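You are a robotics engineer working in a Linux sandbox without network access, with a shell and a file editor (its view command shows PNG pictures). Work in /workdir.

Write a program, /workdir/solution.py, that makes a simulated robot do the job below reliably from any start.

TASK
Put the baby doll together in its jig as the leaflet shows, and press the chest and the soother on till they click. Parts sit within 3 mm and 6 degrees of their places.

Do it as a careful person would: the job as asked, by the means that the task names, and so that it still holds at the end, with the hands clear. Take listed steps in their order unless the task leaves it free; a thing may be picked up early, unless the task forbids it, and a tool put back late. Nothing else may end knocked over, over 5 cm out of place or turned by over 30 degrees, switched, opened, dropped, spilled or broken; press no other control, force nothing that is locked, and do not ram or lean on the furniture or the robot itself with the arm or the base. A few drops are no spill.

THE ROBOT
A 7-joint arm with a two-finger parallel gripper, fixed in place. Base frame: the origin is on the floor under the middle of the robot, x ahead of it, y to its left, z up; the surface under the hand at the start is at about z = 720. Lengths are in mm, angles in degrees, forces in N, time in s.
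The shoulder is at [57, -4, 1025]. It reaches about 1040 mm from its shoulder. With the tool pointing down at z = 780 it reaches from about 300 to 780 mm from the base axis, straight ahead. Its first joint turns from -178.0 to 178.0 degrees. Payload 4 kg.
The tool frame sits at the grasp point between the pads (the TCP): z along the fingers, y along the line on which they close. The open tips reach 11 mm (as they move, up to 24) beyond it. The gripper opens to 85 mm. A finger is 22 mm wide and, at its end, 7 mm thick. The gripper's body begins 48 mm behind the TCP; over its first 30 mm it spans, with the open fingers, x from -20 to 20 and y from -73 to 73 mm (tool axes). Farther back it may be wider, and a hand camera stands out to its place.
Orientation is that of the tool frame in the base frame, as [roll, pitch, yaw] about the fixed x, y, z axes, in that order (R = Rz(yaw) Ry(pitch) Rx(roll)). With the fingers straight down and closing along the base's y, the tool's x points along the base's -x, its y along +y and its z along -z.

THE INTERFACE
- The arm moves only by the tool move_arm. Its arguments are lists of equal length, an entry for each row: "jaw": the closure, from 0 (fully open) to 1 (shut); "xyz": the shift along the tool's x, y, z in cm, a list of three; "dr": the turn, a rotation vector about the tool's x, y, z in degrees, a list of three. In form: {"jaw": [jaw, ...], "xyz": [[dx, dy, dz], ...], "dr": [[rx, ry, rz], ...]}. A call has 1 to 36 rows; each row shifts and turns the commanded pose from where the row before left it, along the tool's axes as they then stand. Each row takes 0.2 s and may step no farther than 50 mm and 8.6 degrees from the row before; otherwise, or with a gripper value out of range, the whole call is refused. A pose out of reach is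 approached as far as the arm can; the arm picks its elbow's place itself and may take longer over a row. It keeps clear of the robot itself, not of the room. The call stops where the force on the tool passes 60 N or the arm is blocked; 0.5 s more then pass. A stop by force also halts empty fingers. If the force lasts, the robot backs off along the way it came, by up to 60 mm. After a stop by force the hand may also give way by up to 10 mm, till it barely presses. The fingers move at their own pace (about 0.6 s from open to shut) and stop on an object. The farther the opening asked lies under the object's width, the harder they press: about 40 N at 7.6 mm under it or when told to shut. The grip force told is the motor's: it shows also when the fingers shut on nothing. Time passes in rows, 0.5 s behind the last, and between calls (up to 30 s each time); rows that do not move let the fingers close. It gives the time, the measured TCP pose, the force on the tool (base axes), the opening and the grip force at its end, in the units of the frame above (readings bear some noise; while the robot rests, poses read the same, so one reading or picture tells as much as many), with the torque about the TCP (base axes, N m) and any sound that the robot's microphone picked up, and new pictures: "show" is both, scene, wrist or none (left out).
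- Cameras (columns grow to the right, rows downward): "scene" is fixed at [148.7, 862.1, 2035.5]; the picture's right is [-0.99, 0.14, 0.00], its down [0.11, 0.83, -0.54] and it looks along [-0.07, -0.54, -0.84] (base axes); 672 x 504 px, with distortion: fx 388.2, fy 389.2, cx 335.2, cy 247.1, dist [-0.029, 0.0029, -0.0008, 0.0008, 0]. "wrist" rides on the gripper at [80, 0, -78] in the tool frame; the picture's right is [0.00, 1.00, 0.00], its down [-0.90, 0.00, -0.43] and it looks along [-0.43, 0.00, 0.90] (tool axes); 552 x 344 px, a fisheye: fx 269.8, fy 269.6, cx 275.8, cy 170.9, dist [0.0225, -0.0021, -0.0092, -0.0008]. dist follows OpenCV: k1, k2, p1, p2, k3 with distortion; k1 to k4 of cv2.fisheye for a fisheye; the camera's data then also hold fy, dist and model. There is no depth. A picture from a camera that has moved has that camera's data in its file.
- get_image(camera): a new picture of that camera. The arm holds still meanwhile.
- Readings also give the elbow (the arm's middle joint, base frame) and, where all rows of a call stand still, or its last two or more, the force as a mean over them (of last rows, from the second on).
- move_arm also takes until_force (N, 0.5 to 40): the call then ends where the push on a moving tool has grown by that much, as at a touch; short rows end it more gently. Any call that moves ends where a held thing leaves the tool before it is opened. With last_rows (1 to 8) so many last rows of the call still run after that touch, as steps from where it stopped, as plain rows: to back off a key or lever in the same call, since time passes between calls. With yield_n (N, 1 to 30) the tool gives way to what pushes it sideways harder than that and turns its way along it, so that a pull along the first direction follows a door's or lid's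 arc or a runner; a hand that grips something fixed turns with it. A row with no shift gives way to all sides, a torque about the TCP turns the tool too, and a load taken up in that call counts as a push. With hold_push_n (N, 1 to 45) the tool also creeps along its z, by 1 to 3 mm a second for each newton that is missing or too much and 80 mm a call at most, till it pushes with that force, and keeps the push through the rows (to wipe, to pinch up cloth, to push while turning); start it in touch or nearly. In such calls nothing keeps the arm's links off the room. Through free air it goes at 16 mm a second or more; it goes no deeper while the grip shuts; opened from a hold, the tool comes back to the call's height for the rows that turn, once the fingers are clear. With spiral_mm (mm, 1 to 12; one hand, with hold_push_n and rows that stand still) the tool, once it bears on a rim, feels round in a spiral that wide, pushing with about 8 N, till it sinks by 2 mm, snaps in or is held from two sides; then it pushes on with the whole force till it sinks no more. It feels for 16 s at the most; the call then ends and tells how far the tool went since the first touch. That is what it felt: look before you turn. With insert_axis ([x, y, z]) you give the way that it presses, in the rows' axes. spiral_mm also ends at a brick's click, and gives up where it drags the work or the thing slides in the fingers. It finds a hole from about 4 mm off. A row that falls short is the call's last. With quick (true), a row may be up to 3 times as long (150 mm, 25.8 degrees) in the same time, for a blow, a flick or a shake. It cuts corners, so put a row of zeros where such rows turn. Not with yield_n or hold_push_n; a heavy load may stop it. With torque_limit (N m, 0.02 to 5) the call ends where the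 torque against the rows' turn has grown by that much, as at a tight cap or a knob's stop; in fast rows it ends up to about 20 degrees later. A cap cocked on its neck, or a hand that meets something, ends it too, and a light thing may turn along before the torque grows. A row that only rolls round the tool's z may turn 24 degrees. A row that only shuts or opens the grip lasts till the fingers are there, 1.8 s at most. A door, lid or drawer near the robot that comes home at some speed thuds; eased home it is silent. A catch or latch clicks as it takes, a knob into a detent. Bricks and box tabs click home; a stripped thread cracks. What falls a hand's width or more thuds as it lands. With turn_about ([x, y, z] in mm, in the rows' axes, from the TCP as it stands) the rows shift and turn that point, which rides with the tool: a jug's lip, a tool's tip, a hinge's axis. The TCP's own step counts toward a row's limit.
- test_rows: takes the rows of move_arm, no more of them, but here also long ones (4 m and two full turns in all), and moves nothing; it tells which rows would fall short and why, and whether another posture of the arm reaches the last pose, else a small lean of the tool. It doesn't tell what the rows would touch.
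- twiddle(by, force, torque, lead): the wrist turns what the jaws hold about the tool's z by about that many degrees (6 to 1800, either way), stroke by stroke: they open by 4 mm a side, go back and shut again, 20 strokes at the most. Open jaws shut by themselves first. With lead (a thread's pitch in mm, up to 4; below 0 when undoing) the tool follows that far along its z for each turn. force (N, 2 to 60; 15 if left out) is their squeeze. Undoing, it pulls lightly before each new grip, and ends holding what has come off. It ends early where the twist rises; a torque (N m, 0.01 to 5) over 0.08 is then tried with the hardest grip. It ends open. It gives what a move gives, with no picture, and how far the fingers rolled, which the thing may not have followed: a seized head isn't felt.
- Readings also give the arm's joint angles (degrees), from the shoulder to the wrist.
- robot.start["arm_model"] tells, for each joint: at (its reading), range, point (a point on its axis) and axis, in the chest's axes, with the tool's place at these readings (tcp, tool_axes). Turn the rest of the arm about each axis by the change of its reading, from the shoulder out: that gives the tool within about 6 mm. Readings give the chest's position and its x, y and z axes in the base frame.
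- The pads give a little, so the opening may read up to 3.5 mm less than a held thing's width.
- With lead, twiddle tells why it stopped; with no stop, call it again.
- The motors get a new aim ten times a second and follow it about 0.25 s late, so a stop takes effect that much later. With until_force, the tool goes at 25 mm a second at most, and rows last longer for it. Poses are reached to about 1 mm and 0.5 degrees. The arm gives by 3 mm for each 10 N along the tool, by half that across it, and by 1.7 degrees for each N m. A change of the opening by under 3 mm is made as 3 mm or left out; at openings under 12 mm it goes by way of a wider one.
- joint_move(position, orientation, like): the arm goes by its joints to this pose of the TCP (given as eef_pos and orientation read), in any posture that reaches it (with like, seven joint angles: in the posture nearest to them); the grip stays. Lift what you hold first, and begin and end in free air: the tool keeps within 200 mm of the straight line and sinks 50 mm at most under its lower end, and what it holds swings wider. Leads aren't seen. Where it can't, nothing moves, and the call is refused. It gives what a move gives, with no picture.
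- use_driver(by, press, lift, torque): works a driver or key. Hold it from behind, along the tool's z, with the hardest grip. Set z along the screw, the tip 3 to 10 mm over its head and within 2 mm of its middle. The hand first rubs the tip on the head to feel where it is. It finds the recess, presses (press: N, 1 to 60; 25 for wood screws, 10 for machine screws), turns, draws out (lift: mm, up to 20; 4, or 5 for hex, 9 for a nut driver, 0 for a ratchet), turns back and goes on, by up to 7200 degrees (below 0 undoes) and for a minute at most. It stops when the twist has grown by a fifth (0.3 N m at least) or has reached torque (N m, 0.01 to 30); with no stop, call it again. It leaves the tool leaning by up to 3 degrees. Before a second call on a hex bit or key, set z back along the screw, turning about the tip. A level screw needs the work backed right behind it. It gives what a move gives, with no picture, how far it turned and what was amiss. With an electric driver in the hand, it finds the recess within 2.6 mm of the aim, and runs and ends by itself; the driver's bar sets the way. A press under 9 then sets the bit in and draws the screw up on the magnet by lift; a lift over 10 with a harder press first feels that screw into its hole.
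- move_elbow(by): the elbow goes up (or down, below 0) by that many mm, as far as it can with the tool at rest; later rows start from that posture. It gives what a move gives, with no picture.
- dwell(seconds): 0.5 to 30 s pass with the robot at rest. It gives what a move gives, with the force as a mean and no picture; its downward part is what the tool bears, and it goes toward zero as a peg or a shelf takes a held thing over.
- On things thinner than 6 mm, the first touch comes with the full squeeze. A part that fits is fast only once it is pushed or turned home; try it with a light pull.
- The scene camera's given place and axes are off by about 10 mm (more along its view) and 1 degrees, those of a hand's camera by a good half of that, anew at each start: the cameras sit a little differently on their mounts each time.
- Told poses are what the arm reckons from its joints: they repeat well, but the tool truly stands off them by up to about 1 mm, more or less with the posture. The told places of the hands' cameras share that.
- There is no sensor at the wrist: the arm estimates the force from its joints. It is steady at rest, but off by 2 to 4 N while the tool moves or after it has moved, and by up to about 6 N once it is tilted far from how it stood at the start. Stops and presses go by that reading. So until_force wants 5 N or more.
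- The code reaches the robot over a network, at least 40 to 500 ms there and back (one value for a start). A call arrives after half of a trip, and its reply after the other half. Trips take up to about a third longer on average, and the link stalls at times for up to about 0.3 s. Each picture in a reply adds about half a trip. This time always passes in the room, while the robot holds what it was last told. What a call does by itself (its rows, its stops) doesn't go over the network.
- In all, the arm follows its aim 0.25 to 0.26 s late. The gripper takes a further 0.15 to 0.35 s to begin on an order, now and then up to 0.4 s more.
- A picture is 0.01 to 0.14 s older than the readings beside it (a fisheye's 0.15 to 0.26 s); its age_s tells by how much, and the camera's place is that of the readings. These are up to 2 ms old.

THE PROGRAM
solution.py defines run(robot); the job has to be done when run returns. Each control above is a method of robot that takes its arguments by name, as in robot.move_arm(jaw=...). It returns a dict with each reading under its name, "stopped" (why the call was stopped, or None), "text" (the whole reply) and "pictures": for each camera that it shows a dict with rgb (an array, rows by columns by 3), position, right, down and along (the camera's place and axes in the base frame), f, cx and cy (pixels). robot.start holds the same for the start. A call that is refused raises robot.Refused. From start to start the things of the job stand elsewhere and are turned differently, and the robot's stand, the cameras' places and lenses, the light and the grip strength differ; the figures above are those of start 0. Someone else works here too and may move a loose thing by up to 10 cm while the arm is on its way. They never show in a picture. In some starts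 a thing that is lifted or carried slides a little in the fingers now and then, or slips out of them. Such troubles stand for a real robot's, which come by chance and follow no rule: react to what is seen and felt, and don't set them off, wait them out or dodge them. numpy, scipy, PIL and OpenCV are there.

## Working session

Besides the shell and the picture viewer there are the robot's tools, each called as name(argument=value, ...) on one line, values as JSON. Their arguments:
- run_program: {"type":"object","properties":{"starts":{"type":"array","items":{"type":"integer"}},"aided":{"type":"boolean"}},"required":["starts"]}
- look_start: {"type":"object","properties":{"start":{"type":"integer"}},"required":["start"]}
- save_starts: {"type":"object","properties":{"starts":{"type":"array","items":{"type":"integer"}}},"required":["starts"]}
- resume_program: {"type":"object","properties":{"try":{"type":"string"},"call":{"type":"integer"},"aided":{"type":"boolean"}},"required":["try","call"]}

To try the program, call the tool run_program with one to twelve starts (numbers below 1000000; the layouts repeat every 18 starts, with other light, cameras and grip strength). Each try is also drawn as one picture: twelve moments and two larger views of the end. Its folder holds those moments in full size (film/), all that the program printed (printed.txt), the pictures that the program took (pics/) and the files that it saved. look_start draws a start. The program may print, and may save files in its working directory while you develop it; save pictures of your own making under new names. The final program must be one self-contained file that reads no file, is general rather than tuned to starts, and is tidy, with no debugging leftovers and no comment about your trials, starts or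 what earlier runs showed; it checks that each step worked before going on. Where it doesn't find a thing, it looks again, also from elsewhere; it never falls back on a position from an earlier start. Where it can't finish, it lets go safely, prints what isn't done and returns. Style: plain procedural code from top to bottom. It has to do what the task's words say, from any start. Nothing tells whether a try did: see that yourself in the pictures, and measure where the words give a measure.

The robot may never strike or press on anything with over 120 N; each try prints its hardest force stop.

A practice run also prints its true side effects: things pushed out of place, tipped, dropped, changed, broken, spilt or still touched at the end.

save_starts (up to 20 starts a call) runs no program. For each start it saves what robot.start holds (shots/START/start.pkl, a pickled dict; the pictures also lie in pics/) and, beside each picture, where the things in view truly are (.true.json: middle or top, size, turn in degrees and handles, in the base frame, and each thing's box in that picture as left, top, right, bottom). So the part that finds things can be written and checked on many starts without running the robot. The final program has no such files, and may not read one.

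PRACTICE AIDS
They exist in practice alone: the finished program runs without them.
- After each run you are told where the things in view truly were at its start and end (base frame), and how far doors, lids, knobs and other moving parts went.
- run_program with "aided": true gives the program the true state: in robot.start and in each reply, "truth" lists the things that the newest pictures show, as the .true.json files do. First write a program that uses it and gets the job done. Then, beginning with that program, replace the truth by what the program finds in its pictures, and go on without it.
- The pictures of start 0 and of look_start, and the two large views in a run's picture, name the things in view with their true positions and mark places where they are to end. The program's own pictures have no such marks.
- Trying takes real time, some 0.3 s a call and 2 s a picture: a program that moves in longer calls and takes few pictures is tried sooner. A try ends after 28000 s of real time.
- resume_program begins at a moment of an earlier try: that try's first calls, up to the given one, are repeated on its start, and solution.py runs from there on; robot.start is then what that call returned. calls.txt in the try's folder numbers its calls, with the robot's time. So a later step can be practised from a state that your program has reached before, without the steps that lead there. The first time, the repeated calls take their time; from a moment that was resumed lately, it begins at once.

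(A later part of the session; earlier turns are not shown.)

```bash
cd /workdir; cat src/6_finding.py src/7_planning.py
```

```text
# ----------------------------------------------------------- finding parts

# Turns that lay a part on the other sides on which it can come to rest.
ROLLS = [(angle, 0, 0) for angle in range(30, 360, 30)]
OTHER_SIDES = {"back": [(180, 0, 0)], "chest": [(180, 0, 0)], "head": ROLLS,
               "right leg": ROLLS, "left leg": ROLLS, "right arm": [(180, 0, 0)], "left arm": [(180, 0, 0)],
               "weight": [(0, 90, 0)], "drum": [(0, 90, 0)], "soother": [(0, 45, 0), (0, 98, 0), (0, 180, 0)]}
SURVEYS = (((-150, -270), (60, -290), (-170, 0), (-150, 280), (60, 200), (60, 390)),
           ((20, 0), (0, -150), (-80, -450), (-280, -150), (-280, 150), (-80, 470), (-30, 150)))
CLOSE_VIEWS = ((0, 55, 165), (0, -55, 165))
SLANT_VIEWS = ((-90, 0, 155),)
WIDE_VIEWS = ((-50, 110, 240), (40, 0, 240), (-50, -110, 240))
JIG_BEVEL = 0.5
SOUGHT = ("green", "skin", "red", "pink", "steel", "lips")
SEEN_AS = np.array([{"ring": "green", "mirror": "steel", "cream": "steel"}.get(name, name) for name in PALETTE])


def evidence(picture):
    """For each pixel, how well it suits each colour sought, if nothing known explains it, and the ground."""
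    share, drawn = shares(picture), stencil(picture, everything(), 1)
    pads, light = np.float32(drawn == PALETTE.index("pad")) * share["pad"], picture.image[..., 1] + 1
    bare_pad = (pads > 0) & (abs(cv2.blur(light * pads, (41, 41)) / (cv2.blur(pads, (41, 41)) + 1e-3) / light - 1) < 0.13)
    layers = [share[c] * np.where((SEEN_AS == c)[drawn], 0.25, np.where(bare_pad, 0.05, 1)) for c in SOUGHT]
    return np.float32(np.dstack(layers + [np.maximum(share["table"] + share["wood"], drawn > 0)]))


@lru_cache(maxsize=None)
def template(kind, side, cell):
    """A part on one of its sides from above: its pose, its top's height and masks for its colours."""
    pose = frame(turn=side) @ frame(-MIDDLE[kind])
    pose = raised(pose, -apply(pose, POINTS[kind])[:, 2].min())
    grid, colours = relief(body(kind, pose), cell)
    names = SEEN_AS[colours]
    masks = {k: names == name for k, name in enumerate(SOUGHT) if np.sum(names == name) > 4}
    masks[len(SOUGHT)] = surround(colours > 0, cell)
    return pose, np.median(grid[colours > 0, 2]), masks


def candidates(kind, side, grid, map_at, grounds, count):
    """Poses at which the template of a part on one of its sides agrees best with the maps."""
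    pose, height, masks = template(kind, side, grid[0, 1, 0] - grid[0, 0, 0])
    yaws = [0] if kind in ROUND and side[1] % 180 == 0 else range(0, 360, 15 if kind in ROUND else 10)
    scores = np.array([[match([maps[k] for k in masks], list(masks.values()), yaw,
                              maps[-2:] if kind in ROUND else None) for yaw in yaws]
                       for maps in (map_at(6 * round((ground + height) / 6)) for ground in grounds)])
    for _ in range(count):
        level, turn, row, column = np.unravel_index(scores.argmax(), scores.shape)
        yield scores.max(), frame(grid[row, column] + (0, 0, grounds[level]), (0, 0, yaws[turn])) @ pose
        near = np.linalg.norm(grid - grid[row, column], axis=-1) < RADIUS[kind]
        alike = abs(wrap(np.subtract(yaws, yaws[turn]))) < 45
        scores[np.ix_(range(len(grounds)), alike, near.any(1), near.any(0))] = 0


def best_views(pictures, point, count):
    """The pictures that show a point from nearest and steepest."""
    def merit(picture):
        offset, uv = camera_of(picture)[:3, 3] - point, project(picture, point)
        free = in_view(uv, 25) and not hidden_by_hand(picture)[int(uv[1]), int(uv[0])]
        return free * offset[2] ** 3 / np.linalg.norm(offset) ** 4
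    return [picture for picture in sorted(pictures, key=merit)[-count:] if merit(picture) > 0]


def colour_credit(part, pictures):
    """How well the pictures have a part's colours where it is thought to be, from 0 to 1."""
    likes = {}
    for picture in pictures:
        drawn = stencil(picture, [part]) * ~hidden_by_hand(picture)
        for index in set(drawn.flat) - {0}:
            colour = SEEN_AS[index]
            like = likeness(hue_of(picture.image[drawn == index]), colour)
            likes.setdefault(colour, []).extend(np.maximum(like, 0.5 * (PALETTE[index] == "mirror")))
    weights = [len(values) ** 0.3 for values in likes.values()]
    return np.average([np.mean(values) for values in likes.values()], weights=weights) if likes else 0.0


def slack_for(part, shift, height, tilt, yaw):
    return shift, shift, height, tilt, tilt, 0.01 if part.kind in ROUND else yaw


def judge(part, pictures):
    """Fit a candidate to the pictures and tell how well they bear it out, from 0 to 1."""
    views = best_views(pictures, middle(part), 4)
    if not views:
        return 0.0
    edges = fit(part, views, slack_for(part, 6, 4, 0.3, 10), everything(), (10, 6, 3), part.pose[:3, :3], 3.0)
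    if part.kind != "weight" or tilt_of(part.pose) > 30:
        edges = fit(part, views, slack_for(part, 4, 4, 8, 8), everything(), (5, 3, 2), part.pose[:3, :3], 3.0)
    return edges * colour_credit(part, views) * min(0.5 + 0.2 * len(views), 1)


def afloat_or_buried(part):
    centre, bottom = middle(part), corners(part.shape, part.pose)[:, 2].min()
    ground = ground_at(plane(centre, 2, RADIUS[part.kind] / 2), everything())
    return ground[2, 2] > centre[2] or not table_height() - 5 < bottom < ground.max() + 18


def prior(part):
    """How likely a part is to lie like this: less so on its side, and far less on top of a loose part."""
    perched = any(from_above(other, middle(part))[1] for other in loose_parts() if other.kind != "back")
    return (0.88 if tilt_of(part.pose) > 25 else 1) * (0.45 if perched else 1)


def search(parts, pictures, centre, reach, any_side):
    """Seek these parts round a place and set the poses of those that are found; tells whether all are."""
    for part in parts:
        part.known = part.level = False
    for is_round, cell, grounds in ((False, 3.0, (0, 18, 36)), (True, 1.5, (0, 6, 12, 18, 24, 36, 48))):
        wanted = [part for part in parts if (part.kind in ROUND) == is_round]
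        if not wanted or not pictures:
            continue
        grid = plane((*centre[:2], table_height()), int(reach / cell), cell)
        layers = [evidence(picture) for picture in pictures]
        map_at = lru_cache(maxsize=None)(lambda height: overhead_map(pictures, layers, grid + (0, 0, height)))
        grounds = [ground for ground in grounds if ground < 13 or any_side and reach < 250]
        guesses = [(0.7, body(part.kind, part.pose)) for part in wanted]
        for kind in sorted({part.kind for part in wanted}):
            for side in [(0, 0, 0)] + OTHER_SIDES[kind] * any_side:
                found = candidates(kind, side, grid, map_at, grounds, 6 if kind in ("weight", "back") else 3)
                guesses += [(score, body(kind, pose)) for score, pose in found if score > 0.45]
        credits = [(score ** 0.5 * judge(guess, pictures) * prior(guess), guess)
                   for score, guess in guesses if not afloat_or_buried(guess)]
        for credit, guess in sorted(credits, key=lambda pair: -pair[0]):
            part = next((part for part in wanted if part.kind == guess.kind and not part.known), None)
            apart = all(np.linalg.norm(middle(other) - middle(guess)) > 12 for other in everything()[1:])
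            if part and credit > 0.3 and apart and not afloat_or_buried(guess):
                part.pose, part.known = guess.pose, True
    return all(part.known for part in parts)


def find_parts(earlier=()):
    """Survey the table for the parts whose places are not known; tells whether all are found."""
    pictures = list(earlier)
    for spots in SURVEYS:
        pictures += survey(spots)
        if earlier:
            calibrate(pictures, (4, 3, 2))
        for any_side in (False, True):
            if search([part for part in world.parts if not part.known], pictures, middle(world.jig), 480, any_side):
                return True
    return False


def forget(part):
    """A part is no longer where it was thought to be, and may be anywhere near there."""
    part.known = part.level = part.placed = False
    map_free_space()
    near = np.linalg.norm((plane((0, 0, 0), UNSEEN_COUNT, UNSEEN_CELL) - middle(part))[..., :2], axis=-1) < 130
    world.unseen[near] = np.maximum(world.unseen[near], 35)


def flip(part):
    part.pose = part.pose @ turned(frame(), (180, 0, 0), MIDDLE[part.kind])


def set_level(part, height, views):
    """Stand a part upright at a height, and fit only its place and heading to the views."""
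    part.pose = turned(part.pose, turn_between(part.pose[:3, 2], Z_AXIS), middle(part))
    part.pose[2, 3] = height
    return fit(part, views, slack_for(part, 2, 0.02, 0.01, 2), everything(), (4, 2.5, 2))


def shown_in(part, picture):
    """Whether a picture bears out the part's outline, as far as that is in view."""
    gaps = find_edges(picture, *outline(part, picture, everything(), 2.0), 2.5)
    return len(gaps) < 12 or np.mean(abs(gaps) < 1.5) > 0.35


def refit(part, views):
    """Fit a part closely to some views, level if it stands on flat ground; tells whether they agree."""
    if not views:
        return False
    upright = tilt_of(part.pose) < 20
    tilt = 0.3 if upright and part.kind == "weight" else 5
    share = fit(part, views, slack_for(part, 4, 4, tilt, 5), everything(), axes=part.pose[:3, :3])
    points = POINTS[part.kind]
    ground = ground_at(apply(part.pose, points[points[:, 2] < points[:, 2].min() + 2]), everything(but=part))
    height = np.percentile(ground, 90)
    part.level = (not part.placed and tilt_of(part.pose) < 8 and np.mean(abs(ground - height) < 0.3) > 0.7
                  and abs(middle(part)[2] - MIDDLE[part.kind][2] - height) < 3.5)
    if part.level:
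        share = set_level(part, height + JIG_BEVEL * (height > table_height()), views)
    return share > (0.6 if part.level else 0.5) and all(shown_in(part, view) for view in views)


def hole_contrast(drum, picture):
    """How much darker the ring of holes is than the rest of the drum's top."""
    top = (0, 0, 2 * MIDDLE["drum"][2])
    holes, plain = (lathe(top, Z_AXIS, *((0, radius) for radius in radii)) for radii in ((5.8, 6.8), (3.2, 9.6)))
    red = [sample(picture.image, project(picture, apply(drum.pose, ring)))[:, 0].mean() for ring in (holes, plain)]
    return 1 - red[0] / red[1]


def tell_ends(part, views):
    """Settle which end of a cylinder is its top: either for a weight, that with the holes for the drum."""
    if part.pose[:3, 2] @ (Z_AXIS - 0.5 * outward(middle(part))) < 0:
        flip(part)
    if part.kind == "drum":
        if tilt_of(part.pose) > 30:
            views = views + [look(middle(part), 130 * part.pose[:3, 2] + (0, 0, 120))]
            views = [max(filter(None, views), key=lambda v: unit(camera_of(v)[:3, 3] - middle(part)) @ part.pose[:3, 2])]
        if np.mean([hole_contrast(part, view) for view in views]) < 0.05:
            flip(part)
            part.level = False


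def examine(part):
    """Settle a part's pose from close by, seeking it if it has moved; tells whether it is found."""
    for _ in range(4):
        centre = middle(part)
        views = world.views = views_round(centre, CLOSE_VIEWS)
        if not (part.known and refit(part, views) and (part.level or part.placed)):
            views += views_round(centre, SLANT_VIEWS)
            if not search([part], views, centre, 130, True):
                forget(part)
                if not search([part], views_round(centre, WIDE_VIEWS), centre, 240, True):
                    find_parts()
                if not part.known:
                    return False
                continue
            if np.linalg.norm((middle(part) - centre)[:2]) > 40 or not refit(part, views):
                continue
        if part.kind in ("weight", "drum"):
            tell_ends(part, views)
        return True
    return False


def moved_parts(views, but):
    """Loose parts that these views should show, and do not."""
    def gone(part):
        near = [view for view in best_views(views, middle(part), 3)
                if np.linalg.norm(camera_of(view)[:3, 3] - middle(part)) < 280]
        return near and max(colour_credit(part, [view]) for view in near) < 0.35
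    return [part for part in loose_parts(but) if gone(part)]


def still_there(part, picture):
    before = middle(part)
    share = fit(part, [picture], slack_for(part, 2, 0.02, 0.01, 2), everything(), (5, 3, 2))
    return share > 0.4 and np.linalg.norm(middle(part) - before) < 3


# ---------------------------------------------------------------- planning

def mirrored_grips(grips):
    return [((x, -y, z), -heading, *rest) for (x, y, z), heading, *rest in grips]


# A point between the pads, the direction along them, the part's width there, a cost,
# and whether the part is round about that direction.
LEG_GRIPS = [((37, -7.7, 10.7), -25, 22.5, 0, True), ((42, -9.8, 10.4), -25, 22, 1, True),
             ((60, -11.4, 9), 8.4, 18.5, 8, True),
             *(((80, -10, 23), heading, 14.8, 10, False) for heading in (45, 90, 135))]
ARM_GRIPS = [((0.3, -21.5, 9), 94, 18.4, 0, True), ((3, -24.2, 8.5), 0, 48.4, 10, False)]
GRIPS = {
    "back": [((2, 0, 17), 0, 57.6, 0, False), ((2, 0, 9), 0, 57.6, 3, False), ((0, 0, 17), 90, 75.6, 9, False)],
    "chest": [((5, 0, 10), 0, 57.4, 0, False), ((5, 0, 4), 0, 57.4, 6, False), ((0, 0, 10), 90, 75.4, 12, False)],
    "weight": [((0, 0, 23), 0, 16, 0, False), ((0, 0, 13), 0, 16, 4, False)],
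    "drum": [((0, 0, 23), 0, 25.8, 0, False), ((0, 0, 13), 0, 25.8, 4, False)],
    "soother": [((0, 0, 13), 0, 12, 0, False), ((0, 0, 5.5), 0, 14, 8, False)],
    "head": [((-45, 0, 28), 0, 58, 0, True), ((-50, 0, 28), 0, 58, 2, True),
             ((-44, 0, 28), 35, 57, 10, False), ((-44, 0, 28), -35, 57, 10, False)],
    "right leg": LEG_GRIPS, "left leg": mirrored_grips(LEG_GRIPS),
    "right arm": ARM_GRIPS, "left arm": mirrored_grips(ARM_GRIPS),
}
FLOORS = (-99, 2.5, 5, 8, 12, 17, 20.5, 22)
HOVER, OPEN_BY, RELEASE_BY, STEEPEST, LEAST_HAND_COST = 60, 11, 6, 62, 1.9
RELEASE_TILTS = np.array([frame(turn=(roll, 0, 0)) @ tool_pose((0, 0, 0), 0, lean)
                          for roll in range(-36, 37, 12) for lean in range(-60, 61, 12)])
DIRECTIONS = np.vstack([-Z_AXIS, ball((0, 0, 0), 1, 1500)])


def tilt_cost(tool):
    return 0.5 * (np.degrees(np.arccos(np.clip(-tool[..., 2, 2], -1, 1))) / 9) ** 1.7


def on_end(part):
    """Whether a round part stands on an end, so that it can be taken from any side."""
    return part.kind in ROUND and abs(part.pose[2, 2]) > 0.93


def pad_places(part, approach, width):
    """Tool poses for an approach to a point, with costs: the pads reach past the point as far as
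    the ground allows, and each of the floors in the part's own frame. The soother, which may stand
    in a tight spot, is also taken with the pads' edges and corners."""
    slide, depth = np.meshgrid(np.arange(-10, 10.1), np.arange(1, 11.1, 0.5))
    costs = 45 / np.sqrt((12 - abs(slide)) * (depth + 1)) - 3.75

    def lowest(pose):
        x, y, z, height = pose[2]
        return height + x * slide - 11 * abs(x) - abs(y) * (width + OPEN_BY + 15) / 2 + z * depth

    above = lowest(part.pose @ approach) - apply(part.pose, POINTS[part.kind])[:, 2].min()
    level, lattice = lowest(approach), (slide % 2 == 0) & np.isin(depth, (1.5, 2.5, 4, 6))
    best = set(np.flatnonzero(lattice & (above >= 1.5) & (part.kind == "soother")))
    sides = (True, slide > 4, slide < -4) if part.kind in ROUND and approach[2, 2] < -0.95 else (True,)
    for margin, floor, side in product((1.5, 6), FLOORS, sides):
        allowed = (above >= margin) & (level >= floor) & side
        if allowed.any():
            best.add(np.where(allowed, costs, np.inf).argmin())
    return [(approach @ frame((slide.flat[k], 0, depth.flat[k] - tip_reach(width))), costs.flat[k]) for k in best]


def grips(part):
    """Ways to hold a part as it lies: the tool's pose in the part's frame, the width and a cost."""
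    for contact, heading, width, cost, rod in GRIPS[part.kind]:
        rolls = range(-84, 96, 12) if rod and tilt_of(part.pose) > 10 else (0,)
        for roll, side, lean in product(rolls, (0,) if on_end(part) else (0, 180), range(-180, 180, 12)):
            approach = frame(contact, (0, 0, heading)) @ frame(turn=(roll, 0, 0)) @ tool_pose((0, 0, 0), side, lean)
            tool = part.pose @ approach
            if angle_between(tool[:3, 2], -Z_AXIS) < STEEPEST and abs(tool[2, 1]) < 0.6:
                for grip, extra in pad_places(part, approach, width):
                    yield grip, width, cost + extra + 15 * tool[2, 1] ** 2 + tilt_cost(tool)


def backed_off(pose, distance=HOVER):
    return pose @ frame((0, 0, -distance))


def hand_cost(pose, opening, cloud):
    """How tight or doubtful a place is for the hand; infinite where it cannot go."""
    opening = min(round(opening), 85)
    hand = hand_shape(opening)
    if not within_reach(pose) or corners(hand, pose)[:, 2].min() < table_height() + 0.8:
        return np.inf
    gap = clearance(hand, pose, cloud, 6.0)
    if gap < 0.5:
        return np.inf
    roll = abs(wrap(heading_and_tilt(pose)[0] - azimuth(pose[:3, 3])))
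    return 12 / (gap + 0.3) + 200 * blind_share(pose, opening) + max(roll - 150, 0) / 5


def pick_option(pose, width, all_round, others):
    """The cost of closing on a part, the pose and the opening: narrower where there is little room."""
    opening, cost = min(width + OPEN_BY, 85), hand_cost(pose, width, others)
    if cost < np.inf:
        wide = hand_cost(pose, opening, all_round)
        narrow = np.inf if wide < 12 else 5 + hand_cost(pose, width + RELEASE_BY, all_round)
        cost, opening = max(cost, min(wide, narrow)), opening if wide <= narrow else width + RELEASE_BY
    misses = sum(np.linalg.norm((pose - miss)[:3, 3]) < 3 and pose[:3, 1] @ miss[:3, 1] > 0.99
                 for miss in world.missed_picks)
    return cost + 15 * misses, pose, opening


def spins(pose, free):
    return [pose @ frame(turn=(0, 0, spin)) for spin in (range(0, 360, 15) if free else (0,))]


def filled(points, count):
    """The points, and more of them in between."""
    few = points[::max(len(points) // count, 1)]
    return np.vstack([points, ((few[:, None] + few) / 2).reshape(-1, 3)])


def carry_path(hold, start, end, joints):
    """A path close over the terrain for the hand with a part in it, up to a pose above the end; or None."""
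    ground = cv2.dilate(terrain(hold.part, 35), np.ones((3, 3))) + table_height()
    width, best = round(hold.width), (0.12, None)
    points = np.vstack([filled(apply(hold.pose, POINTS[hold.part.kind]), 20)]
                       + [filled(part.points, 8) for part in hand_shape(width)])
    for laps, margin, detour in product(laps_between(joints, start, end), (11, 40, 80), (0, 90)):
        across = [start] + line(start, end, laps, step=16)
        index = np.arange(len(across))
        bulge = np.minimum(detour, 16 * np.minimum(index, index[::-1]))
        across = [shifted(pose, -inward * outward(pose[:3, 3])) for pose, inward in zip(across, bulge)]
        lifts = [(ground[cells_of(cloud)] - cloud[:, 2]).max() + margin
                 for cloud in (apply(pose, points) for pose in across)]
        heights = np.maximum(lifts, 8 + 16 * (index == index[-1])) + [pose[2, 3] for pose in across]
        heights = (heights - 8 * np.maximum(abs(index[:, None] - index) - 1, 0)).max(1)
        across = [drawn_in(raised(pose, height - pose[2, 3])) for pose, height in zip(across, heights)]
        blind = max(blind_share(pose, width) for pose in across)
        path = line(start, across[0], step=10) + across
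        if blind < best[0] - 0.01 and follow(joints, path + line(across[-1], end), room=4) is not None:
            best = blind, path
            if blind < 0.02:
                break
    return best[1]


def free_spots(part, count=5):
    """Places on clear table, well within reach, where a part can be set down; each with a cost."""
    grid = plane((0, 0, table_height()), UNSEEN_COUNT, UNSEEN_CELL)
    taken = (terrain(part, 0) > 0) | (world.unseen > 15)
    room = cv2.distanceTransform(np.uint8(~taken), cv2.DIST_L2, 5) * UNSEEN_CELL - RADIUS[part.kind]
    radius = np.linalg.norm((grid - world.arm.points[0])[..., :2], axis=-1)
    way = np.linalg.norm(grid - middle(part), axis=-1) + np.linalg.norm(grid - middle(world.jig), axis=-1) / 2
    cost = way / 60 + np.maximum(65 - room, 0) / 5 + np.maximum(abs(radius - 560) - 90, 0) / 8 + 100 * (room < 18)
    for _ in range(count):
        spot = grid[np.unravel_index(cost.argmin(), cost.shape)]
        yield cost.min(), spot
        cost[np.linalg.norm(grid - spot, axis=-1) < 70] = np.inf


@lru_cache(maxsize=None)
def landing_costs(kind):
    """For each of the DIRECTIONS that may point down when a part is let go, how badly it then settles."""
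    volumes = [ConvexHull(part.points).volume for part in SHAPES[kind]]
    centre = np.average([part.points.mean(0) for part in SHAPES[kind]], 0, volumes)
    height, cosines = (DIRECTIONS @ (POINTS[kind] - centre).T).max(1), DIRECTIONS @ DIRECTIONS.T
    rest = np.where(cosines > np.cos(np.radians(11)), height, np.inf).argmin(1)
    for _ in range(7):
        rest = rest[rest]
    tilt = np.degrees(np.arccos(-DIRECTIONS[:, 2]))
    tilt = np.minimum(tilt, 180 - tilt) if kind == "weight" else tilt
    near = cosines > np.cos(np.radians(14))
    return 0.5 * (near @ tilt[rest]) / near.sum(1) + 0.6 * tilt


def table_releases(part, grip, width, spots):
    """The best tilts at which to set a part down so that it ends upright: a cost, and tool poses with costs."""
    held, downs = inverse(grip), -RELEASE_TILTS[:, 2, :3]
    under = (downs @ apply(held, POINTS[part.kind]).T).max(1)
    drop = np.maximum((downs @ corners(hand_shape(min(round(width + RELEASE_BY), 85)), frame()).T).max(1) + 1.5 - under, 0)
    costs = landing_costs(part.kind)[(downs @ held[:3, :3] @ DIRECTIONS.T).argmax(1)] + tilt_cost(RELEASE_TILTS) + 2 * drop

    def poses(k):
        for (cost, spot), heading in product(spots, range(0, 360, 30)):
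            tool = frame(turn=(0, 0, heading)) @ RELEASE_TILTS[k]
            yield cost - spots[0][0], shifted(tool, spot - apply(tool @ held, MIDDLE[part.kind]) * (1, 1, 0) + (0, 0, under[k] + drop[k]))

    return [(costs[k] + spots[0][0], poses(k)) for k in np.argsort(costs)[:3]]


def doll_releases(part, grip, goal):
    return [(tilt_cost(goal @ grip), ((0, pose @ grip) for pose in spins(goal, part.kind in ROUND)))]


def turn_cost(start, end):
    return abs(wrap(heading_and_tilt(start)[0] - heading_and_tilt(end)[0])) / 90


def cheapest(pairs, count):
    return sorted((pair for pair in pairs if pair[0] < np.inf), key=lambda pair: pair[0])[:count]


def transfer_options(part, goal, limit):
    """The cheapest pairs of tool poses at which to take a part and to let it go."""
    all_round, others = obstacles(everything()), obstacles(everything(but=part))
    spots, options = list(free_spots(part)), []
    ways = [(cost, grip, width, table_releases(part, grip, width, spots) if goal is None
             else doll_releases(part, grip, goal)) for grip, width, cost in grips(part)]
    for cost, grip, width, releases in sorted(ways, key=lambda way: way[0] + way[3][0][0]):
        if cost + releases[0][0] + 2 * LEAST_HAND_COST > limit:
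            break
        picks = cheapest((pick_option(pose @ grip, width, all_round, others)
                          for pose in spins(part.pose, on_end(part))), 10)
        for landing, poses in releases:
            if picks and cost + landing + picks[0][0] + LEAST_HAND_COST < limit:
                places = cheapest(((extra + hand_cost(pose, width + RELEASE_BY, others), pose)
                                   for extra, pose in poses), 10)
                options += cheapest(((cost + landing + first + second + turn_cost(pick, place), pick, place, grip,
                                      width, opening) for (first, pick, opening), (second, place)
                                     in product(picks, places)), 12)
        options = cheapest((option for option in options if option[0] < limit), 80)
        if len(options) == 80:
            limit = options[-1][0] + 0.01
    return options


def plan_transfer(part, goal=None, limit=np.inf):
    """The best way to take a part to its goal, or else to clear table; None if there is none."""
    map_free_space()
    if part.kind in ROUND and not on_end(part):
        part.pose = part.pose @ frame(turn=(0, 0, np.degrees(np.arctan2(part.pose[2, 1], part.pose[2, 0]))))
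    for cost, pick, place, grip, width, opening in transfer_options(part, goal, limit):
        hold = SimpleNamespace(part=part, pose=inverse(grip), width=width)
        for joints in ways_of_standing(backed_off(pick)):
            at_pick = follow(joints, line(backed_off(pick), pick))
            if at_pick is not None and carry_path(hold, pick, place, at_pick):
                part.pose = pick @ hold.pose
                return SimpleNamespace(cost=cost, hold=hold, opening=opening, joints=joints, goal=place @ hold.pose)
    return None
```

```bash
cd /workdir; cat src/8_handling.py src/9_run.py
```

```text
# ---------------------------------------------------------------- handling

# How far above its place a part is sure to have entered, and its play there along x and y.
FITS = {"back": (1.9, (1.2, 1.2)), "weight": (4.3, (0.5, 0.5)), "drum": (4.3, (0.5, 0.5)),
        "right leg": (3.5, (1.5, 0.7)), "left leg": (3.5, (1.5, 0.7)), "head": (3.5, (1.5, 0.7)),
        "right arm": (3.5, (0.7, 1.5)), "left arm": (3.5, (0.7, 1.5)),
        "chest": (5, (0.7, 0.7)), "soother": (2.8, (0.7, 0.7))}
POCKET_DEPTH, HARDEST_PUSH = 7.1, 48


def holding():
    return world.reply["width"] > 85 * (1 - world.jaw) + 4


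def tool_for(hold, pose):
    return pose @ inverse(hold.pose)


def pick_up(plan):
    """Grip a part as planned; tells whether it is in the fingers."""
    hold, part, opening = plan.hold, plan.hold.part, plan.opening
    if not travel(backed_off(tool_for(hold, part.pose)), plan.joints, opening):
        return False
    set_opening(opening)
    if not still_there(part, take_picture()):
        return False
    pick = tool_for(hold, part.pose)
    if move(backed_off(pick, 38), step=12):
        move(pick, step=3, until_force=7)
    if np.linalg.norm((tool_now() - pick)[:3, 3]) < 3:
        set_opening(max(hold.width - 14, 0))
        if holding() and abs(world.reply["width"] - hold.width) < 6:
            planned, hold.pose = hold.pose, inverse(tool_now()) @ part.pose
            hold.pose[1, 3] += (apply(planned, MIDDLE[part.kind]) - apply(hold.pose, MIDDLE[part.kind]))[1]
            return True
        set_opening(opening)
    world.missed_picks.append(pick)
    part.known = False
    move(backed_off(world.aim), step=12)
    return False


def carry(hold, goal):
    """Take the held part to a pose above its goal; tells whether it got there."""
    path = carry_path(hold, world.aim, tool_for(hold, goal), joints_now())
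    return (path is not None and send(path) and move(raised(tool_for(hold, goal), 24), step=8) and holding()
            and np.linalg.norm((tool_now() - world.aim)[:3, 3]) < 6)


def see_in_hand(hold, gripped, picture, trust):
    """Find how the part sits in the fingers; tells whether it is seen there.

    It counts as having slid from where it was gripped if that fits better by more than the trust."""
    part, results = hold.part, []
    roll = 0.01 if part.kind in ROUND else 2
    for slack, spans, bonus in (((1, 1, 0.03, 0.05, 0.05, roll), (7, 4, 2.5, 2), trust),
                                ((3, 0.7, 3, 0.5, 6, roll), (12, 8, 5, 3, 2, 2), 0)):
        part.pose = picture.tool @ gripped
        share = fit(part, [picture], slack, everything(), spans, picture.tool[:3, :3])
        results.append((share + bonus if share > 0.45 else 0, part.pose))
    share, part.pose = max(results, key=lambda result: result[0])
    if share:
        hold.pose = inverse(picture.tool) @ part.pose
    return share > 0


def sighted(taker, picture):
    """The pose of the body that takes a part, corrected by a picture if that shows it well."""
    before = taker.pose
    share = fit(taker, [picture], slack_for(taker, 1, 0.02, 0.01, 0.05), everything(), (4, 2.5, 2))
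    seen, taker.pose = taker.pose, before
    return seen if share > 0.8 and np.linalg.norm((seen - before)[:3, 3]) < 1.5 else before


def lower(place):
    """Go down to a pose and on until the tool touches; gives where it then is, from that pose."""
    if move(raised(place, 10.5), step=2.5, until_force=6):
        move(raised(place, -5), step=1.0, until_force=5)
    return (tool_now() - place)[:3, 3]


def push_home():
    """From a touch, push straight down with growing force until it clicks; then ease off."""
    touch, idle = tool_now(), np.array(world.reply["wrist_force"])
    jacobian = forward(joints_now())[1]
    give = jacobian[:3] @ jacobian[2]
    for _ in range(26):
        force, drift = world.reply["wrist_force"] - idle, (tool_now() - touch)[:3, 3]
        if world.clicked or force[2] > HARDEST_PUSH or drift[2] < -7:
            break
        step = -2 * give / give[2] * (0.6, 0.6, 1) + (0.3 * force - 0.7 * drift) * (1, 1, 0)
        if not send([shifted(world.aim, step)], rest=1):
            break
    move(tool_now(), step=3)
    return world.clicked


def insert(hold, goal, ray):
    """Lower a part into its place. While it lands on the rim, lift it and try the likeliest spot left.

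    The picture's ray tells the way in which the part's place is least sure."""
    kind, place = hold.part.kind, tool_for(hold, goal)
    entered, play = FITS[kind]
    slant = (ray @ goal[:3, :2]) / abs(ray[2])
    along = unit(slant)
    spots = plane((0, 0, 0), 15, 0.2).reshape(-1, 3)[:, :2]
    fits = np.linalg.norm((spots[:, None] - spots) / play, axis=-1) < 1
    untried, centre, bias, highest = np.ones(len(spots)), np.zeros(2), np.zeros(2), -np.inf
    for _ in range(9 if kind in ("weight", "drum") else 4):
        spread = np.hypot((spots - centre) @ along / 0.8, (spots - centre) @ (-along[1], along[0]) / 0.45)
        spot = spots[(fits @ (untried / (1 + spread ** 2 / 6) ** 4)).argmax()]
        aim = shifted(place, goal[:3, :2] @ (spot - bias))
        move(raised(aim, 15), step=5)
        reached = (lower(aim) + (aim - place)[:3, 3]) @ goal[:3, :3]
        if not holding() or reached[2] > 14:
            break
        inside = world.clicked or reached[2] < max(entered, highest - 4)
        if inside and kind != "soother":
            return True
        if inside and push_home():
            move(raised(aim, -0.5), step=1.5)
            return True
        highest = max(highest, reached[2])
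        if kind in ("weight", "drum"):
            centre = -0.7 * np.clip(highest - POCKET_DEPTH, -3, 3) * slant
        untried[np.linalg.norm((spots - reached[:2]) / play, axis=1) < 1] *= 0.2
        bias += 0.4 * (reached[:2] - spot)
        move(raised(world.aim, 3), step=3)
    return False


def seat(hold, goal):
    """Put the held part into its place, sighting it against the body that takes it; tells whether it is in."""
    part, gripped = hold.part, hold.pose
    place = inverse(part.taker.pose) @ goal
    for trust in (0.25, 0) if part.kind in ROUND else (0.1, 0):
        if not (holding() and move(raised(tool_for(hold, goal), 24), step=8)):
            return False
        picture = take_picture()
        if not see_in_hand(hold, gripped, picture, trust):
            return False
        goal = sighted(part.taker, picture) @ place
        if insert(hold, goal, unit(middle(part) - camera_of(picture)[:3, 3])):
            return True
    return part.kind not in ROUND and holding() and lower(tool_for(hold, goal))[2] < 10


def set_down(hold):
    """Lower the held part onto clear table if that can be reached, else onto what is under it."""
    hold.part.pose = tool_now() @ hold.pose
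    cloud = obstacles(everything(but=hold.part))
    releases = table_releases(hold.part, inverse(hold.pose), hold.width, list(free_spots(hold.part)))
    places = [(cost + extra + hand_cost(pose, hold.width + RELEASE_BY, cloud) + turn_cost(world.aim, pose), pose)
              for cost, poses in releases for extra, pose in poses]
    for _, place in cheapest(places, 20):
        if carry(hold, place @ hold.pose):
            lower(place)
            return
        if not holding():
            return
    move(raised(world.aim, table_height() - world.aim[2, 3]), step=3, until_force=6)


def let_go(hold):
    """Open the fingers and draw them clear. If the part has slipped out, it has to be sought."""
    hold.part.pose = tool_now() @ hold.pose
    hold.part.level = False
    if holding():
        set_opening(world.reply["width"] + RELEASE_BY)
        move(backed_off(world.aim, 16), step=4)
        move(backed_off(world.aim, HOVER - 16), step=20)
    else:
        forget(hold.part)
        move(drawn_in(raised(world.aim, HOVER)), step=12)
    world.hold = None


def transfer(plan, into_doll):
    """Pick a part up and put it down as planned; tells whether all went so."""
    if not pick_up(plan):
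        return False
    hold = world.hold = plan.hold
    world.clicked = False
    done = carry(hold, plan.goal) and (not into_doll or seat(hold, plan.goal))
    if not done:
        send([], rest=3)
        if holding():
            set_down(hold)
    elif not into_doll:
        lower(tool_for(hold, plan.goal))
    done = done and holding()
    let_go(hold)
    return done


def touch_top(part, poses):
    """Bring the shut finger tips down on a part in the best of these poses; tells whether they got there."""
    cloud = obstacles(everything(but=part))
    costs = [hand_cost(pose, 0, cloud) + tilt_cost(pose) + turn_cost(world.aim, pose) for pose in poses]
    for _, pose in cheapest(zip(costs, poses), 24):
        joints = next(ways_of_standing(raised(pose, 25)), None)
        if joints is not None and travel(raised(pose, 25), joints, 0):
            set_opening(0)
            lower(pose)
            return True
    return False


def press(part):
    """Push a part down with the shut finger tips until it clicks."""
    top = apply(part.pose, (0, 0, POINTS[part.kind][:, 2].max()))
    if touch_top(part, [raised(tool_pose(top, heading), tip_reach(0)) for heading in range(0, 360, 15)]):
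        push_home()
        move(raised(world.aim, HOVER), step=10)


def draw_nearer(part):
    """Slide a part that is too far off to be gripped towards the robot, under the finger tips."""
    surface = obstacles([part])
    top = surface[(surface[:, 2] - np.linalg.norm((surface - middle(part))[:, :2], axis=1)).argmax()]
    poses = [tool_pose(top, azimuth(top), lean) @ frame((11, 0, -tip_reach(0))) for lean in (24, 36, 48, 60)]
    if not touch_top(part, poses):
        return False
    move(raised(world.aim, -2.5))
    move(shifted(world.aim, -80 * outward(top)), step=5)
    move(raised(world.aim, HOVER), step=10)
    part.pose = shifted(part.pose, -80 * outward(top))
    forget(part)
    return True


# ------------------------------------------------------------------ the job

# The leaflet's steps: the part, what takes it, and its place in the frame of that.
STEPS = (("back", "jig", (0, 0, 12.6)),
         ("weight", "back", (15.2, 11.3, 3.5)), ("weight", "back", (15.2, -11.3, 3.5)),
         ("drum", "back", (-12.2, 0, 3.5)),
         ("right leg", "back", (31.1, -14, 3)), ("left leg", "back", (31.1, 14, 3)),
         ("right arm", "back", (-21.75, -22, 6)), ("left arm", "back", (-21.75, 22, 6)),
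         ("head", "back", (-31.1, 0, -6.3)), ("chest", "back", (0, 0, 19.7)),
         ("soother", "head", (-25.5, 0, 51.5)))
PRESSED = ("chest", "soother")


def begin(robot):
    start = robot.start
    world.robot, world.reply, world.aim, world.jaw = robot, start, tool_of(start), 0.0
    world.arm, world.lens, world.mount = read_arm(start), start["pictures"]["wrist"], told_mount(start)
    world.gains, world.clicked, world.hold, world.missed_picks = white_balance(world.lens["rgb"]), False, None, []
    world.unseen = np.full((2 * UNSEEN_COUNT + 1,) * 2, UNSEEN_TOP)
    world.jig, world.parts, world.pictures = body("jig", frame((0, 0, 720))), [], []
    for kind, taker, place in STEPS:
        part = body(kind, frame())
        part.taker, part.place = next(p for p in [world.jig] + world.parts if p.kind == taker), frame(place)
        world.parts.append(part)
    keep_picture(start)


def goal_of(part):
    """Where a part belongs. The limbs and the head, which can swivel on their pegs, go in line with the jig."""
    goal = part.taker.pose @ part.place
    if part.kind != "chest" and part.kind not in ROUND:
        goal[:3, :3] = world.jig.pose[:3, :3]
    return goal


def in_place(part, shift=2.5, turn=5.0, proud=0.0):
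    """Whether a part sits in its place; one that is yet to be pressed home may stand proud of it."""
    error = inverse(goal_of(part)) @ part.pose
    x, y, z = apply(error, MIDDLE[part.kind]) - MIDDLE[part.kind]
    return (np.linalg.norm((x, y, z - np.clip(z, 0, proud))) < shift
            and (tilt_of(error) if part.kind in ROUND else np.linalg.norm(turn_of(error))) < turn)


def gap_between(one, other):
    """The level distance between two bodies."""
    return cKDTree(obstacles([one])[:, :2]).query(obstacles([other])[:, :2])[0].min()


def inspect(part):
    """Examine a part, and follow up the loose ones that are seen to have moved; tells whether it is found."""
    found, views = examine(part), world.views
    for other in moved_parts(views, part):
        forget(other)
        examine(other)
    world.views = views
    return found


def measure_taker(part):
    """Measure anew how the back or the head lies, whichever takes this part; tells whether it is there."""
    taker, before = part.taker, part.taker.pose
    views = world.views = [] if taker is world.jig else views_round(middle(taker), CLOSE_VIEWS)
    if not views:
        return True
    if taker.kind == "back":
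        share = set_level(taker, goal_of(taker)[2, 3], views)
    else:
        share = fit(taker, views, slack_for(taker, 3, 1, 3, 3), everything())
    if share < 0.55:
        taker.pose = before
    return share > 0.3


def review(part):
    """After a mishap, see anew where the loose parts are, the lost ones first; tells whether the doll is there."""
    for other in sorted(world.parts, key=lambda other: other.known):
        if not other.placed and not (other is part and other.known):
            examine(other)
    return measure_taker(part)


def set_aside(part):
    """Move a part to clear table; tells whether that worked."""
    plan = inspect(part) and plan_transfer(part)
    return bool(plan) and transfer(plan, False) and inspect(part)


def advance(part, limit):
    """Make one move towards seating a part: clear its place, put it in, or set it down to grip it anew.

    Tells whether the move went as planned."""
    target = body(part.kind, goal_of(part))
    near = sorted(loose_parts(but=part), key=lambda other: gap_between(other, target))
    if near and gap_between(near[0], target) < 20:
        return set_aside(near[0])
    if part.kind == "soother":
        plan = plan_transfer(part, target.pose, limit + 30)
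    else:
        ready = part.level if part.kind in ROUND else tilt_of(part.pose) < 15
        plan = ready and plan_transfer(part, target.pose, limit)
    if plan:
        part.placed = transfer(plan, True)
        return part.placed
    if part.set_down and part.level and near and gap_between(near[0], target) < 60:
        return set_aside(near[0])
    plan = plan_transfer(part)
    if plan:
        part.set_down = transfer(plan, False)
        return part.set_down
    if not within_reach(tool_pose(middle(part), 0)):
        return draw_nearer(part)
    return bool(near) and set_aside(min(near, key=lambda other: gap_between(other, part)))


def put_in(part):
    """Go on until a part is seen in its place, and has clicked if it is to; tells whether it is."""
    part.set_down, reseated, world.clicked = False, 0, False
    for attempt in range(16):
        if not inspect(part):
            return False
        must_press = part.kind in PRESSED and not world.clicked
        if part.kind in PRESSED and world.clicked and in_place(part, 4, 15):
            part.placed = True
        else:
            lenient = 1 + 0.2 * min(reseated, 2)
            reseated += part.placed
            part.placed = in_place(part, 2.5 * lenient, 5 * lenient, 3 * must_press)
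        if not part.placed:
            if not (advance(part, 30 + 6 * attempt) or review(part)):
                return False
        elif must_press and reseated < 4:
            press(part)
        else:
            return not must_press
    return False


def check_inside(parts, views):
    """Look the parts in the back over, and seat anew those that have shifted; tells whether all sit."""
    shifted_parts = [part for part in parts if not (refit(part, views) and in_place(part))]
    return all(put_in(part) for part in shifted_parts)


def assemble():
    """Do the leaflet's steps; gives what is not done, or None."""
    if not locate_jig():
        return "the jig was not found"
    find_parts(world.pictures[1:])
    for step, part in enumerate(world.parts):
        if not measure_taker(part):
            return f"the {part.taker.kind} has left its place in the jig"
        if part.kind == "chest" and not check_inside(world.parts[1:step], world.views):
            return "a part in the back is out of its place, so the chest and the soother are not on"
        if not put_in(part):
            return "not in place: " + ", ".join(other.kind for other in world.parts[step:])
    return None


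def run(robot):
    begin(robot)
    try:
        problem = assemble()
    except robot.Refused as refusal:
        problem = f"the robot refused a move ({refusal})"
        world.aim = tool_now()
        if world.hold:
            set_down(world.hold)
            let_go(world.hold)
    move(overhead(world.aim))
    print(f"Not done: {problem}." if problem else "The doll is together; the chest and the soother have clicked.")
```

```bash
cd /workdir; cat dev/tr.sh; cat dev/trace.py | head -80; cat dev/drop.py; ls runs/018_start21 | head; grep -n "DROP(soother)\|DROP" runs/018_start21/printed.txt | tail -3
```

```text
#!/bin/bash
# compact trace
sed -E 's/ \| wrist_force.*position: \[[^]]*\] \| chest axes: \[\[.*\]\]//; s/; the commanded pose.*one//' /workdir/runs/$1/trace.txt | grep -E "${2:-.}" | cut -c1-${3:-200}


# ---- dev only: tracing
_NAMES = {"doll back": "back", "doll chest": "chest", "doll head": "head", "left doll arm": "left arm", "right doll arm": "right arm",
          "left doll leg": "left leg", "right doll leg": "right leg", "steel weight": "weight", "voice drum": "drum", "soother": "soother"}
_TR = open("trace.txt", "w")
def _say(*a):
    print(f"[{world.reply['time_s']:.0f} p{len(_LOG)-1}]", *a, file=_TR, flush=True)
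def _r(v, n=1): return np.round(np.asarray(v, float), n).tolist()
def _ps(pose): return f"{_r(pose[:3,3])} r{_r(turn_of(pose))}"
def _truth(part):
    for d in _LOG[::-1][:1]:
        c = [t for t in d["truth"] or [] if _NAMES.get(t["name"]) == part.kind]
        if c:
            t = min(c, key=lambda t: np.linalg.norm(middle(part) - t["centre"]))
            yaw = np.degrees(np.arctan2(part.pose[1, 0], part.pose[0, 0]))
            return f"ERR {_r(middle(part) - t['centre'])} yaw {'' if part.kind in ROUND else round(wrap(yaw - t['yaw']),1)} truetilt {t['tilt']}"
    return ""
def _wrap(name, after):
    f = globals().get(name)
    if f is None: return
    def g(*a, **k):
        b = [x.pose.copy() for x in a[:1] if hasattr(x, "pose")]
        t = _tm.process_time(); r = f(*a, **k)
        after(r, b[0] if b else None, _tm.process_time() - t, *a, **k)
        return r
    globals()[name] = g
def _afit(r, b, t, thing, pictures, *a, **k):
    caller = _tb.extract_stack()[-3].name
    if caller in ("refit", "see_in_hand", "sighted", "measure_taker", "set_level", "still_there"):
        _say("  fit", caller, thing.kind, len(pictures), f"sc {r:.2f} mv", _r(middle(thing) - apply(b, MIDDLE[thing.kind])), _r(turn_of(thing.pose @ inverse(b))), _truth(thing))
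_wrap("fit", _afit)
def _asend(r, b, t, path, *a, **k):
    rp = world.reply; txt = rp["text"]
    snd = [l for l in txt.splitlines() if "heard" in l]
    if (rp["stopped"] and ("changed by as much" not in rp["stopped"] or _tb.extract_stack()[-4].name != "lower")) or snd:
        _say("  send", _tb.extract_stack()[-4].name, "STOP", (rp["stopped"] or "")[:60], snd, "at", _r(rp["eef_pos"],0), "F", rp["wrist_force"], "w", rp["width"])
_wrap("send", _asend)
def _aplan(r, b, t, part, goal=None, *a):
    if r is None: return _say("PLAN", part.kind, "aside" if goal is None else "doll", f"{t:.1f}s None")
    pick, place = tool_for(r.hold, part.pose), tool_for(r.hold, r.goal)
    _say("PLAN", part.kind, "aside" if goal is None else "doll", f"{t:.1f}s cost {r.cost:.0f} pick {_r(pick[:3,3],0)} h{heading_and_tilt(pick)[0]:.0f} t{180-tilt_of(pick):.0f} grip {_r(inverse(r.hold.pose)[:3,3])} place {_r(place[:3,3],0)} h{heading_and_tilt(place)[0]:.0f} t{180-tilt_of(place):.0f} parttilt {tilt_of(r.goal):.0f}")
_wrap("plan_transfer", _aplan)
_wrap("pick_up", lambda r, b, t, plan: _say("PICK", plan.hold.part.kind, r, "w", world.reply["width"], "f", world.reply["grasp_force"]))
_wrap("carry", lambda r, b, t, *a: r or _say("CARRY failed"))
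_wrap("lower", lambda r, b, t, *a: _say("  lower", _r(r, 2), "F", world.reply["wrist_force"], "w", world.reply["width"]))
_wrap("insert", lambda r, b, t, hold, goal, ray: _say("INSERT", hold.part.kind, r, _r((tool_now() @ hold.pose - goal)[:3, 3], 2), "ray", _r(ray, 2)))
_wrap("change_posture", lambda r, b, t, *a: _say("  posture", _r(joints_now(), 0)))
_wrap("push_home", lambda r, b, t, *a: _say("PUSH", r, world.reply["eef_pos"], world.reply["wrist_force"]))
_wrap("forget", lambda r, b, t, part: _say("FORGET", part.kind, _tb.extract_stack()[-3].name))
_wrap("set_down", lambda r, b, t, hold: _say("SETDOWN", hold.part.kind))
_wrap("draw_nearer", lambda r, b, t, part: _say("DRAG", part.kind))
_wrap("travel", lambda r, b, t, *a: r or _say("TRAVEL failed"))
_wrap("look", lambda r, b, t, *a, **k: r or _say("LOOK failed"))
_wrap("shown_in", lambda r, b, t, part, *a: r or _say("  not shown", part.kind))
_wrap("tell_ends", lambda r, b, t, part, *a: part.kind == "drum" and _say("  ends", round(tilt_of(part.pose)), _r([hole_contrast(part, v) for v in a[0]], 2)))
_wrap("search", lambda r, b, t, parts, pics, c, reach, a: _say("SEARCH", reach, a, r, f"{t:.0f}s", *[f"{p.kind} {p.known} t{tilt_of(p.pose):.0f} {_truth(p)}" for p in parts if len(parts) < 3 or not p.known]))
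_wrap("calibrate", lambda r, b, t, *a: _say("CAL", round(r, 2), _ps(world.jig.pose), _r(world.mount[:3, 3])))
_wrap("examine", lambda r, b, t, part, *a: _say("EXAM", part.kind, r, "level" * int(part.level), *(("OFF", _r(apply(inverse(goal_of(part)) @ part.pose, MIDDLE[part.kind]) - MIDDLE[part.kind]), _r(turn_of(inverse(goal_of(part)) @ part.pose))) if part.placed else ("at", _r(middle(part), 0), "tilt", round(tilt_of(part.pose))))))
_wrap("put_in", lambda r, b, t, part: _say("DONE" if r else "FAILED", part.kind))
_wrap("review", lambda r, b, t, part: _say("REVIEWED", part.kind))


# ---- dev only: lets each part fall once on its way
_carry, _dropped = carry, set()
_KINDS = None
def carry(hold, goal):
    rng = np.random.default_rng(int(abs(world.lens["f"] * 1e3)) + len(_dropped))
    if id(hold.part) in _dropped or (_KINDS and hold.part.kind not in _KINDS):
        return _carry(hold, goal)
    _dropped.add(id(hold.part))
    path = carry_path(hold, world.aim, tool_for(hold, goal), joints_now())
    if path is None:
        return False
    send(path[:int(rng.uniform(0.15, 0.95) * len(path)) + 1])
    jaw = world.jaw
    _say("DROP", hold.part.kind, _r(apply(tool_now() @ hold.pose, MIDDLE[hold.part.kind]), 0))
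    set_opening(min(hold.width + 5, 85)); set_opening(85 * (1 - jaw))
    return False
calls.txt
film
film.png
log.pkl
pics
printed.txt
solution.py
trace.txt
```

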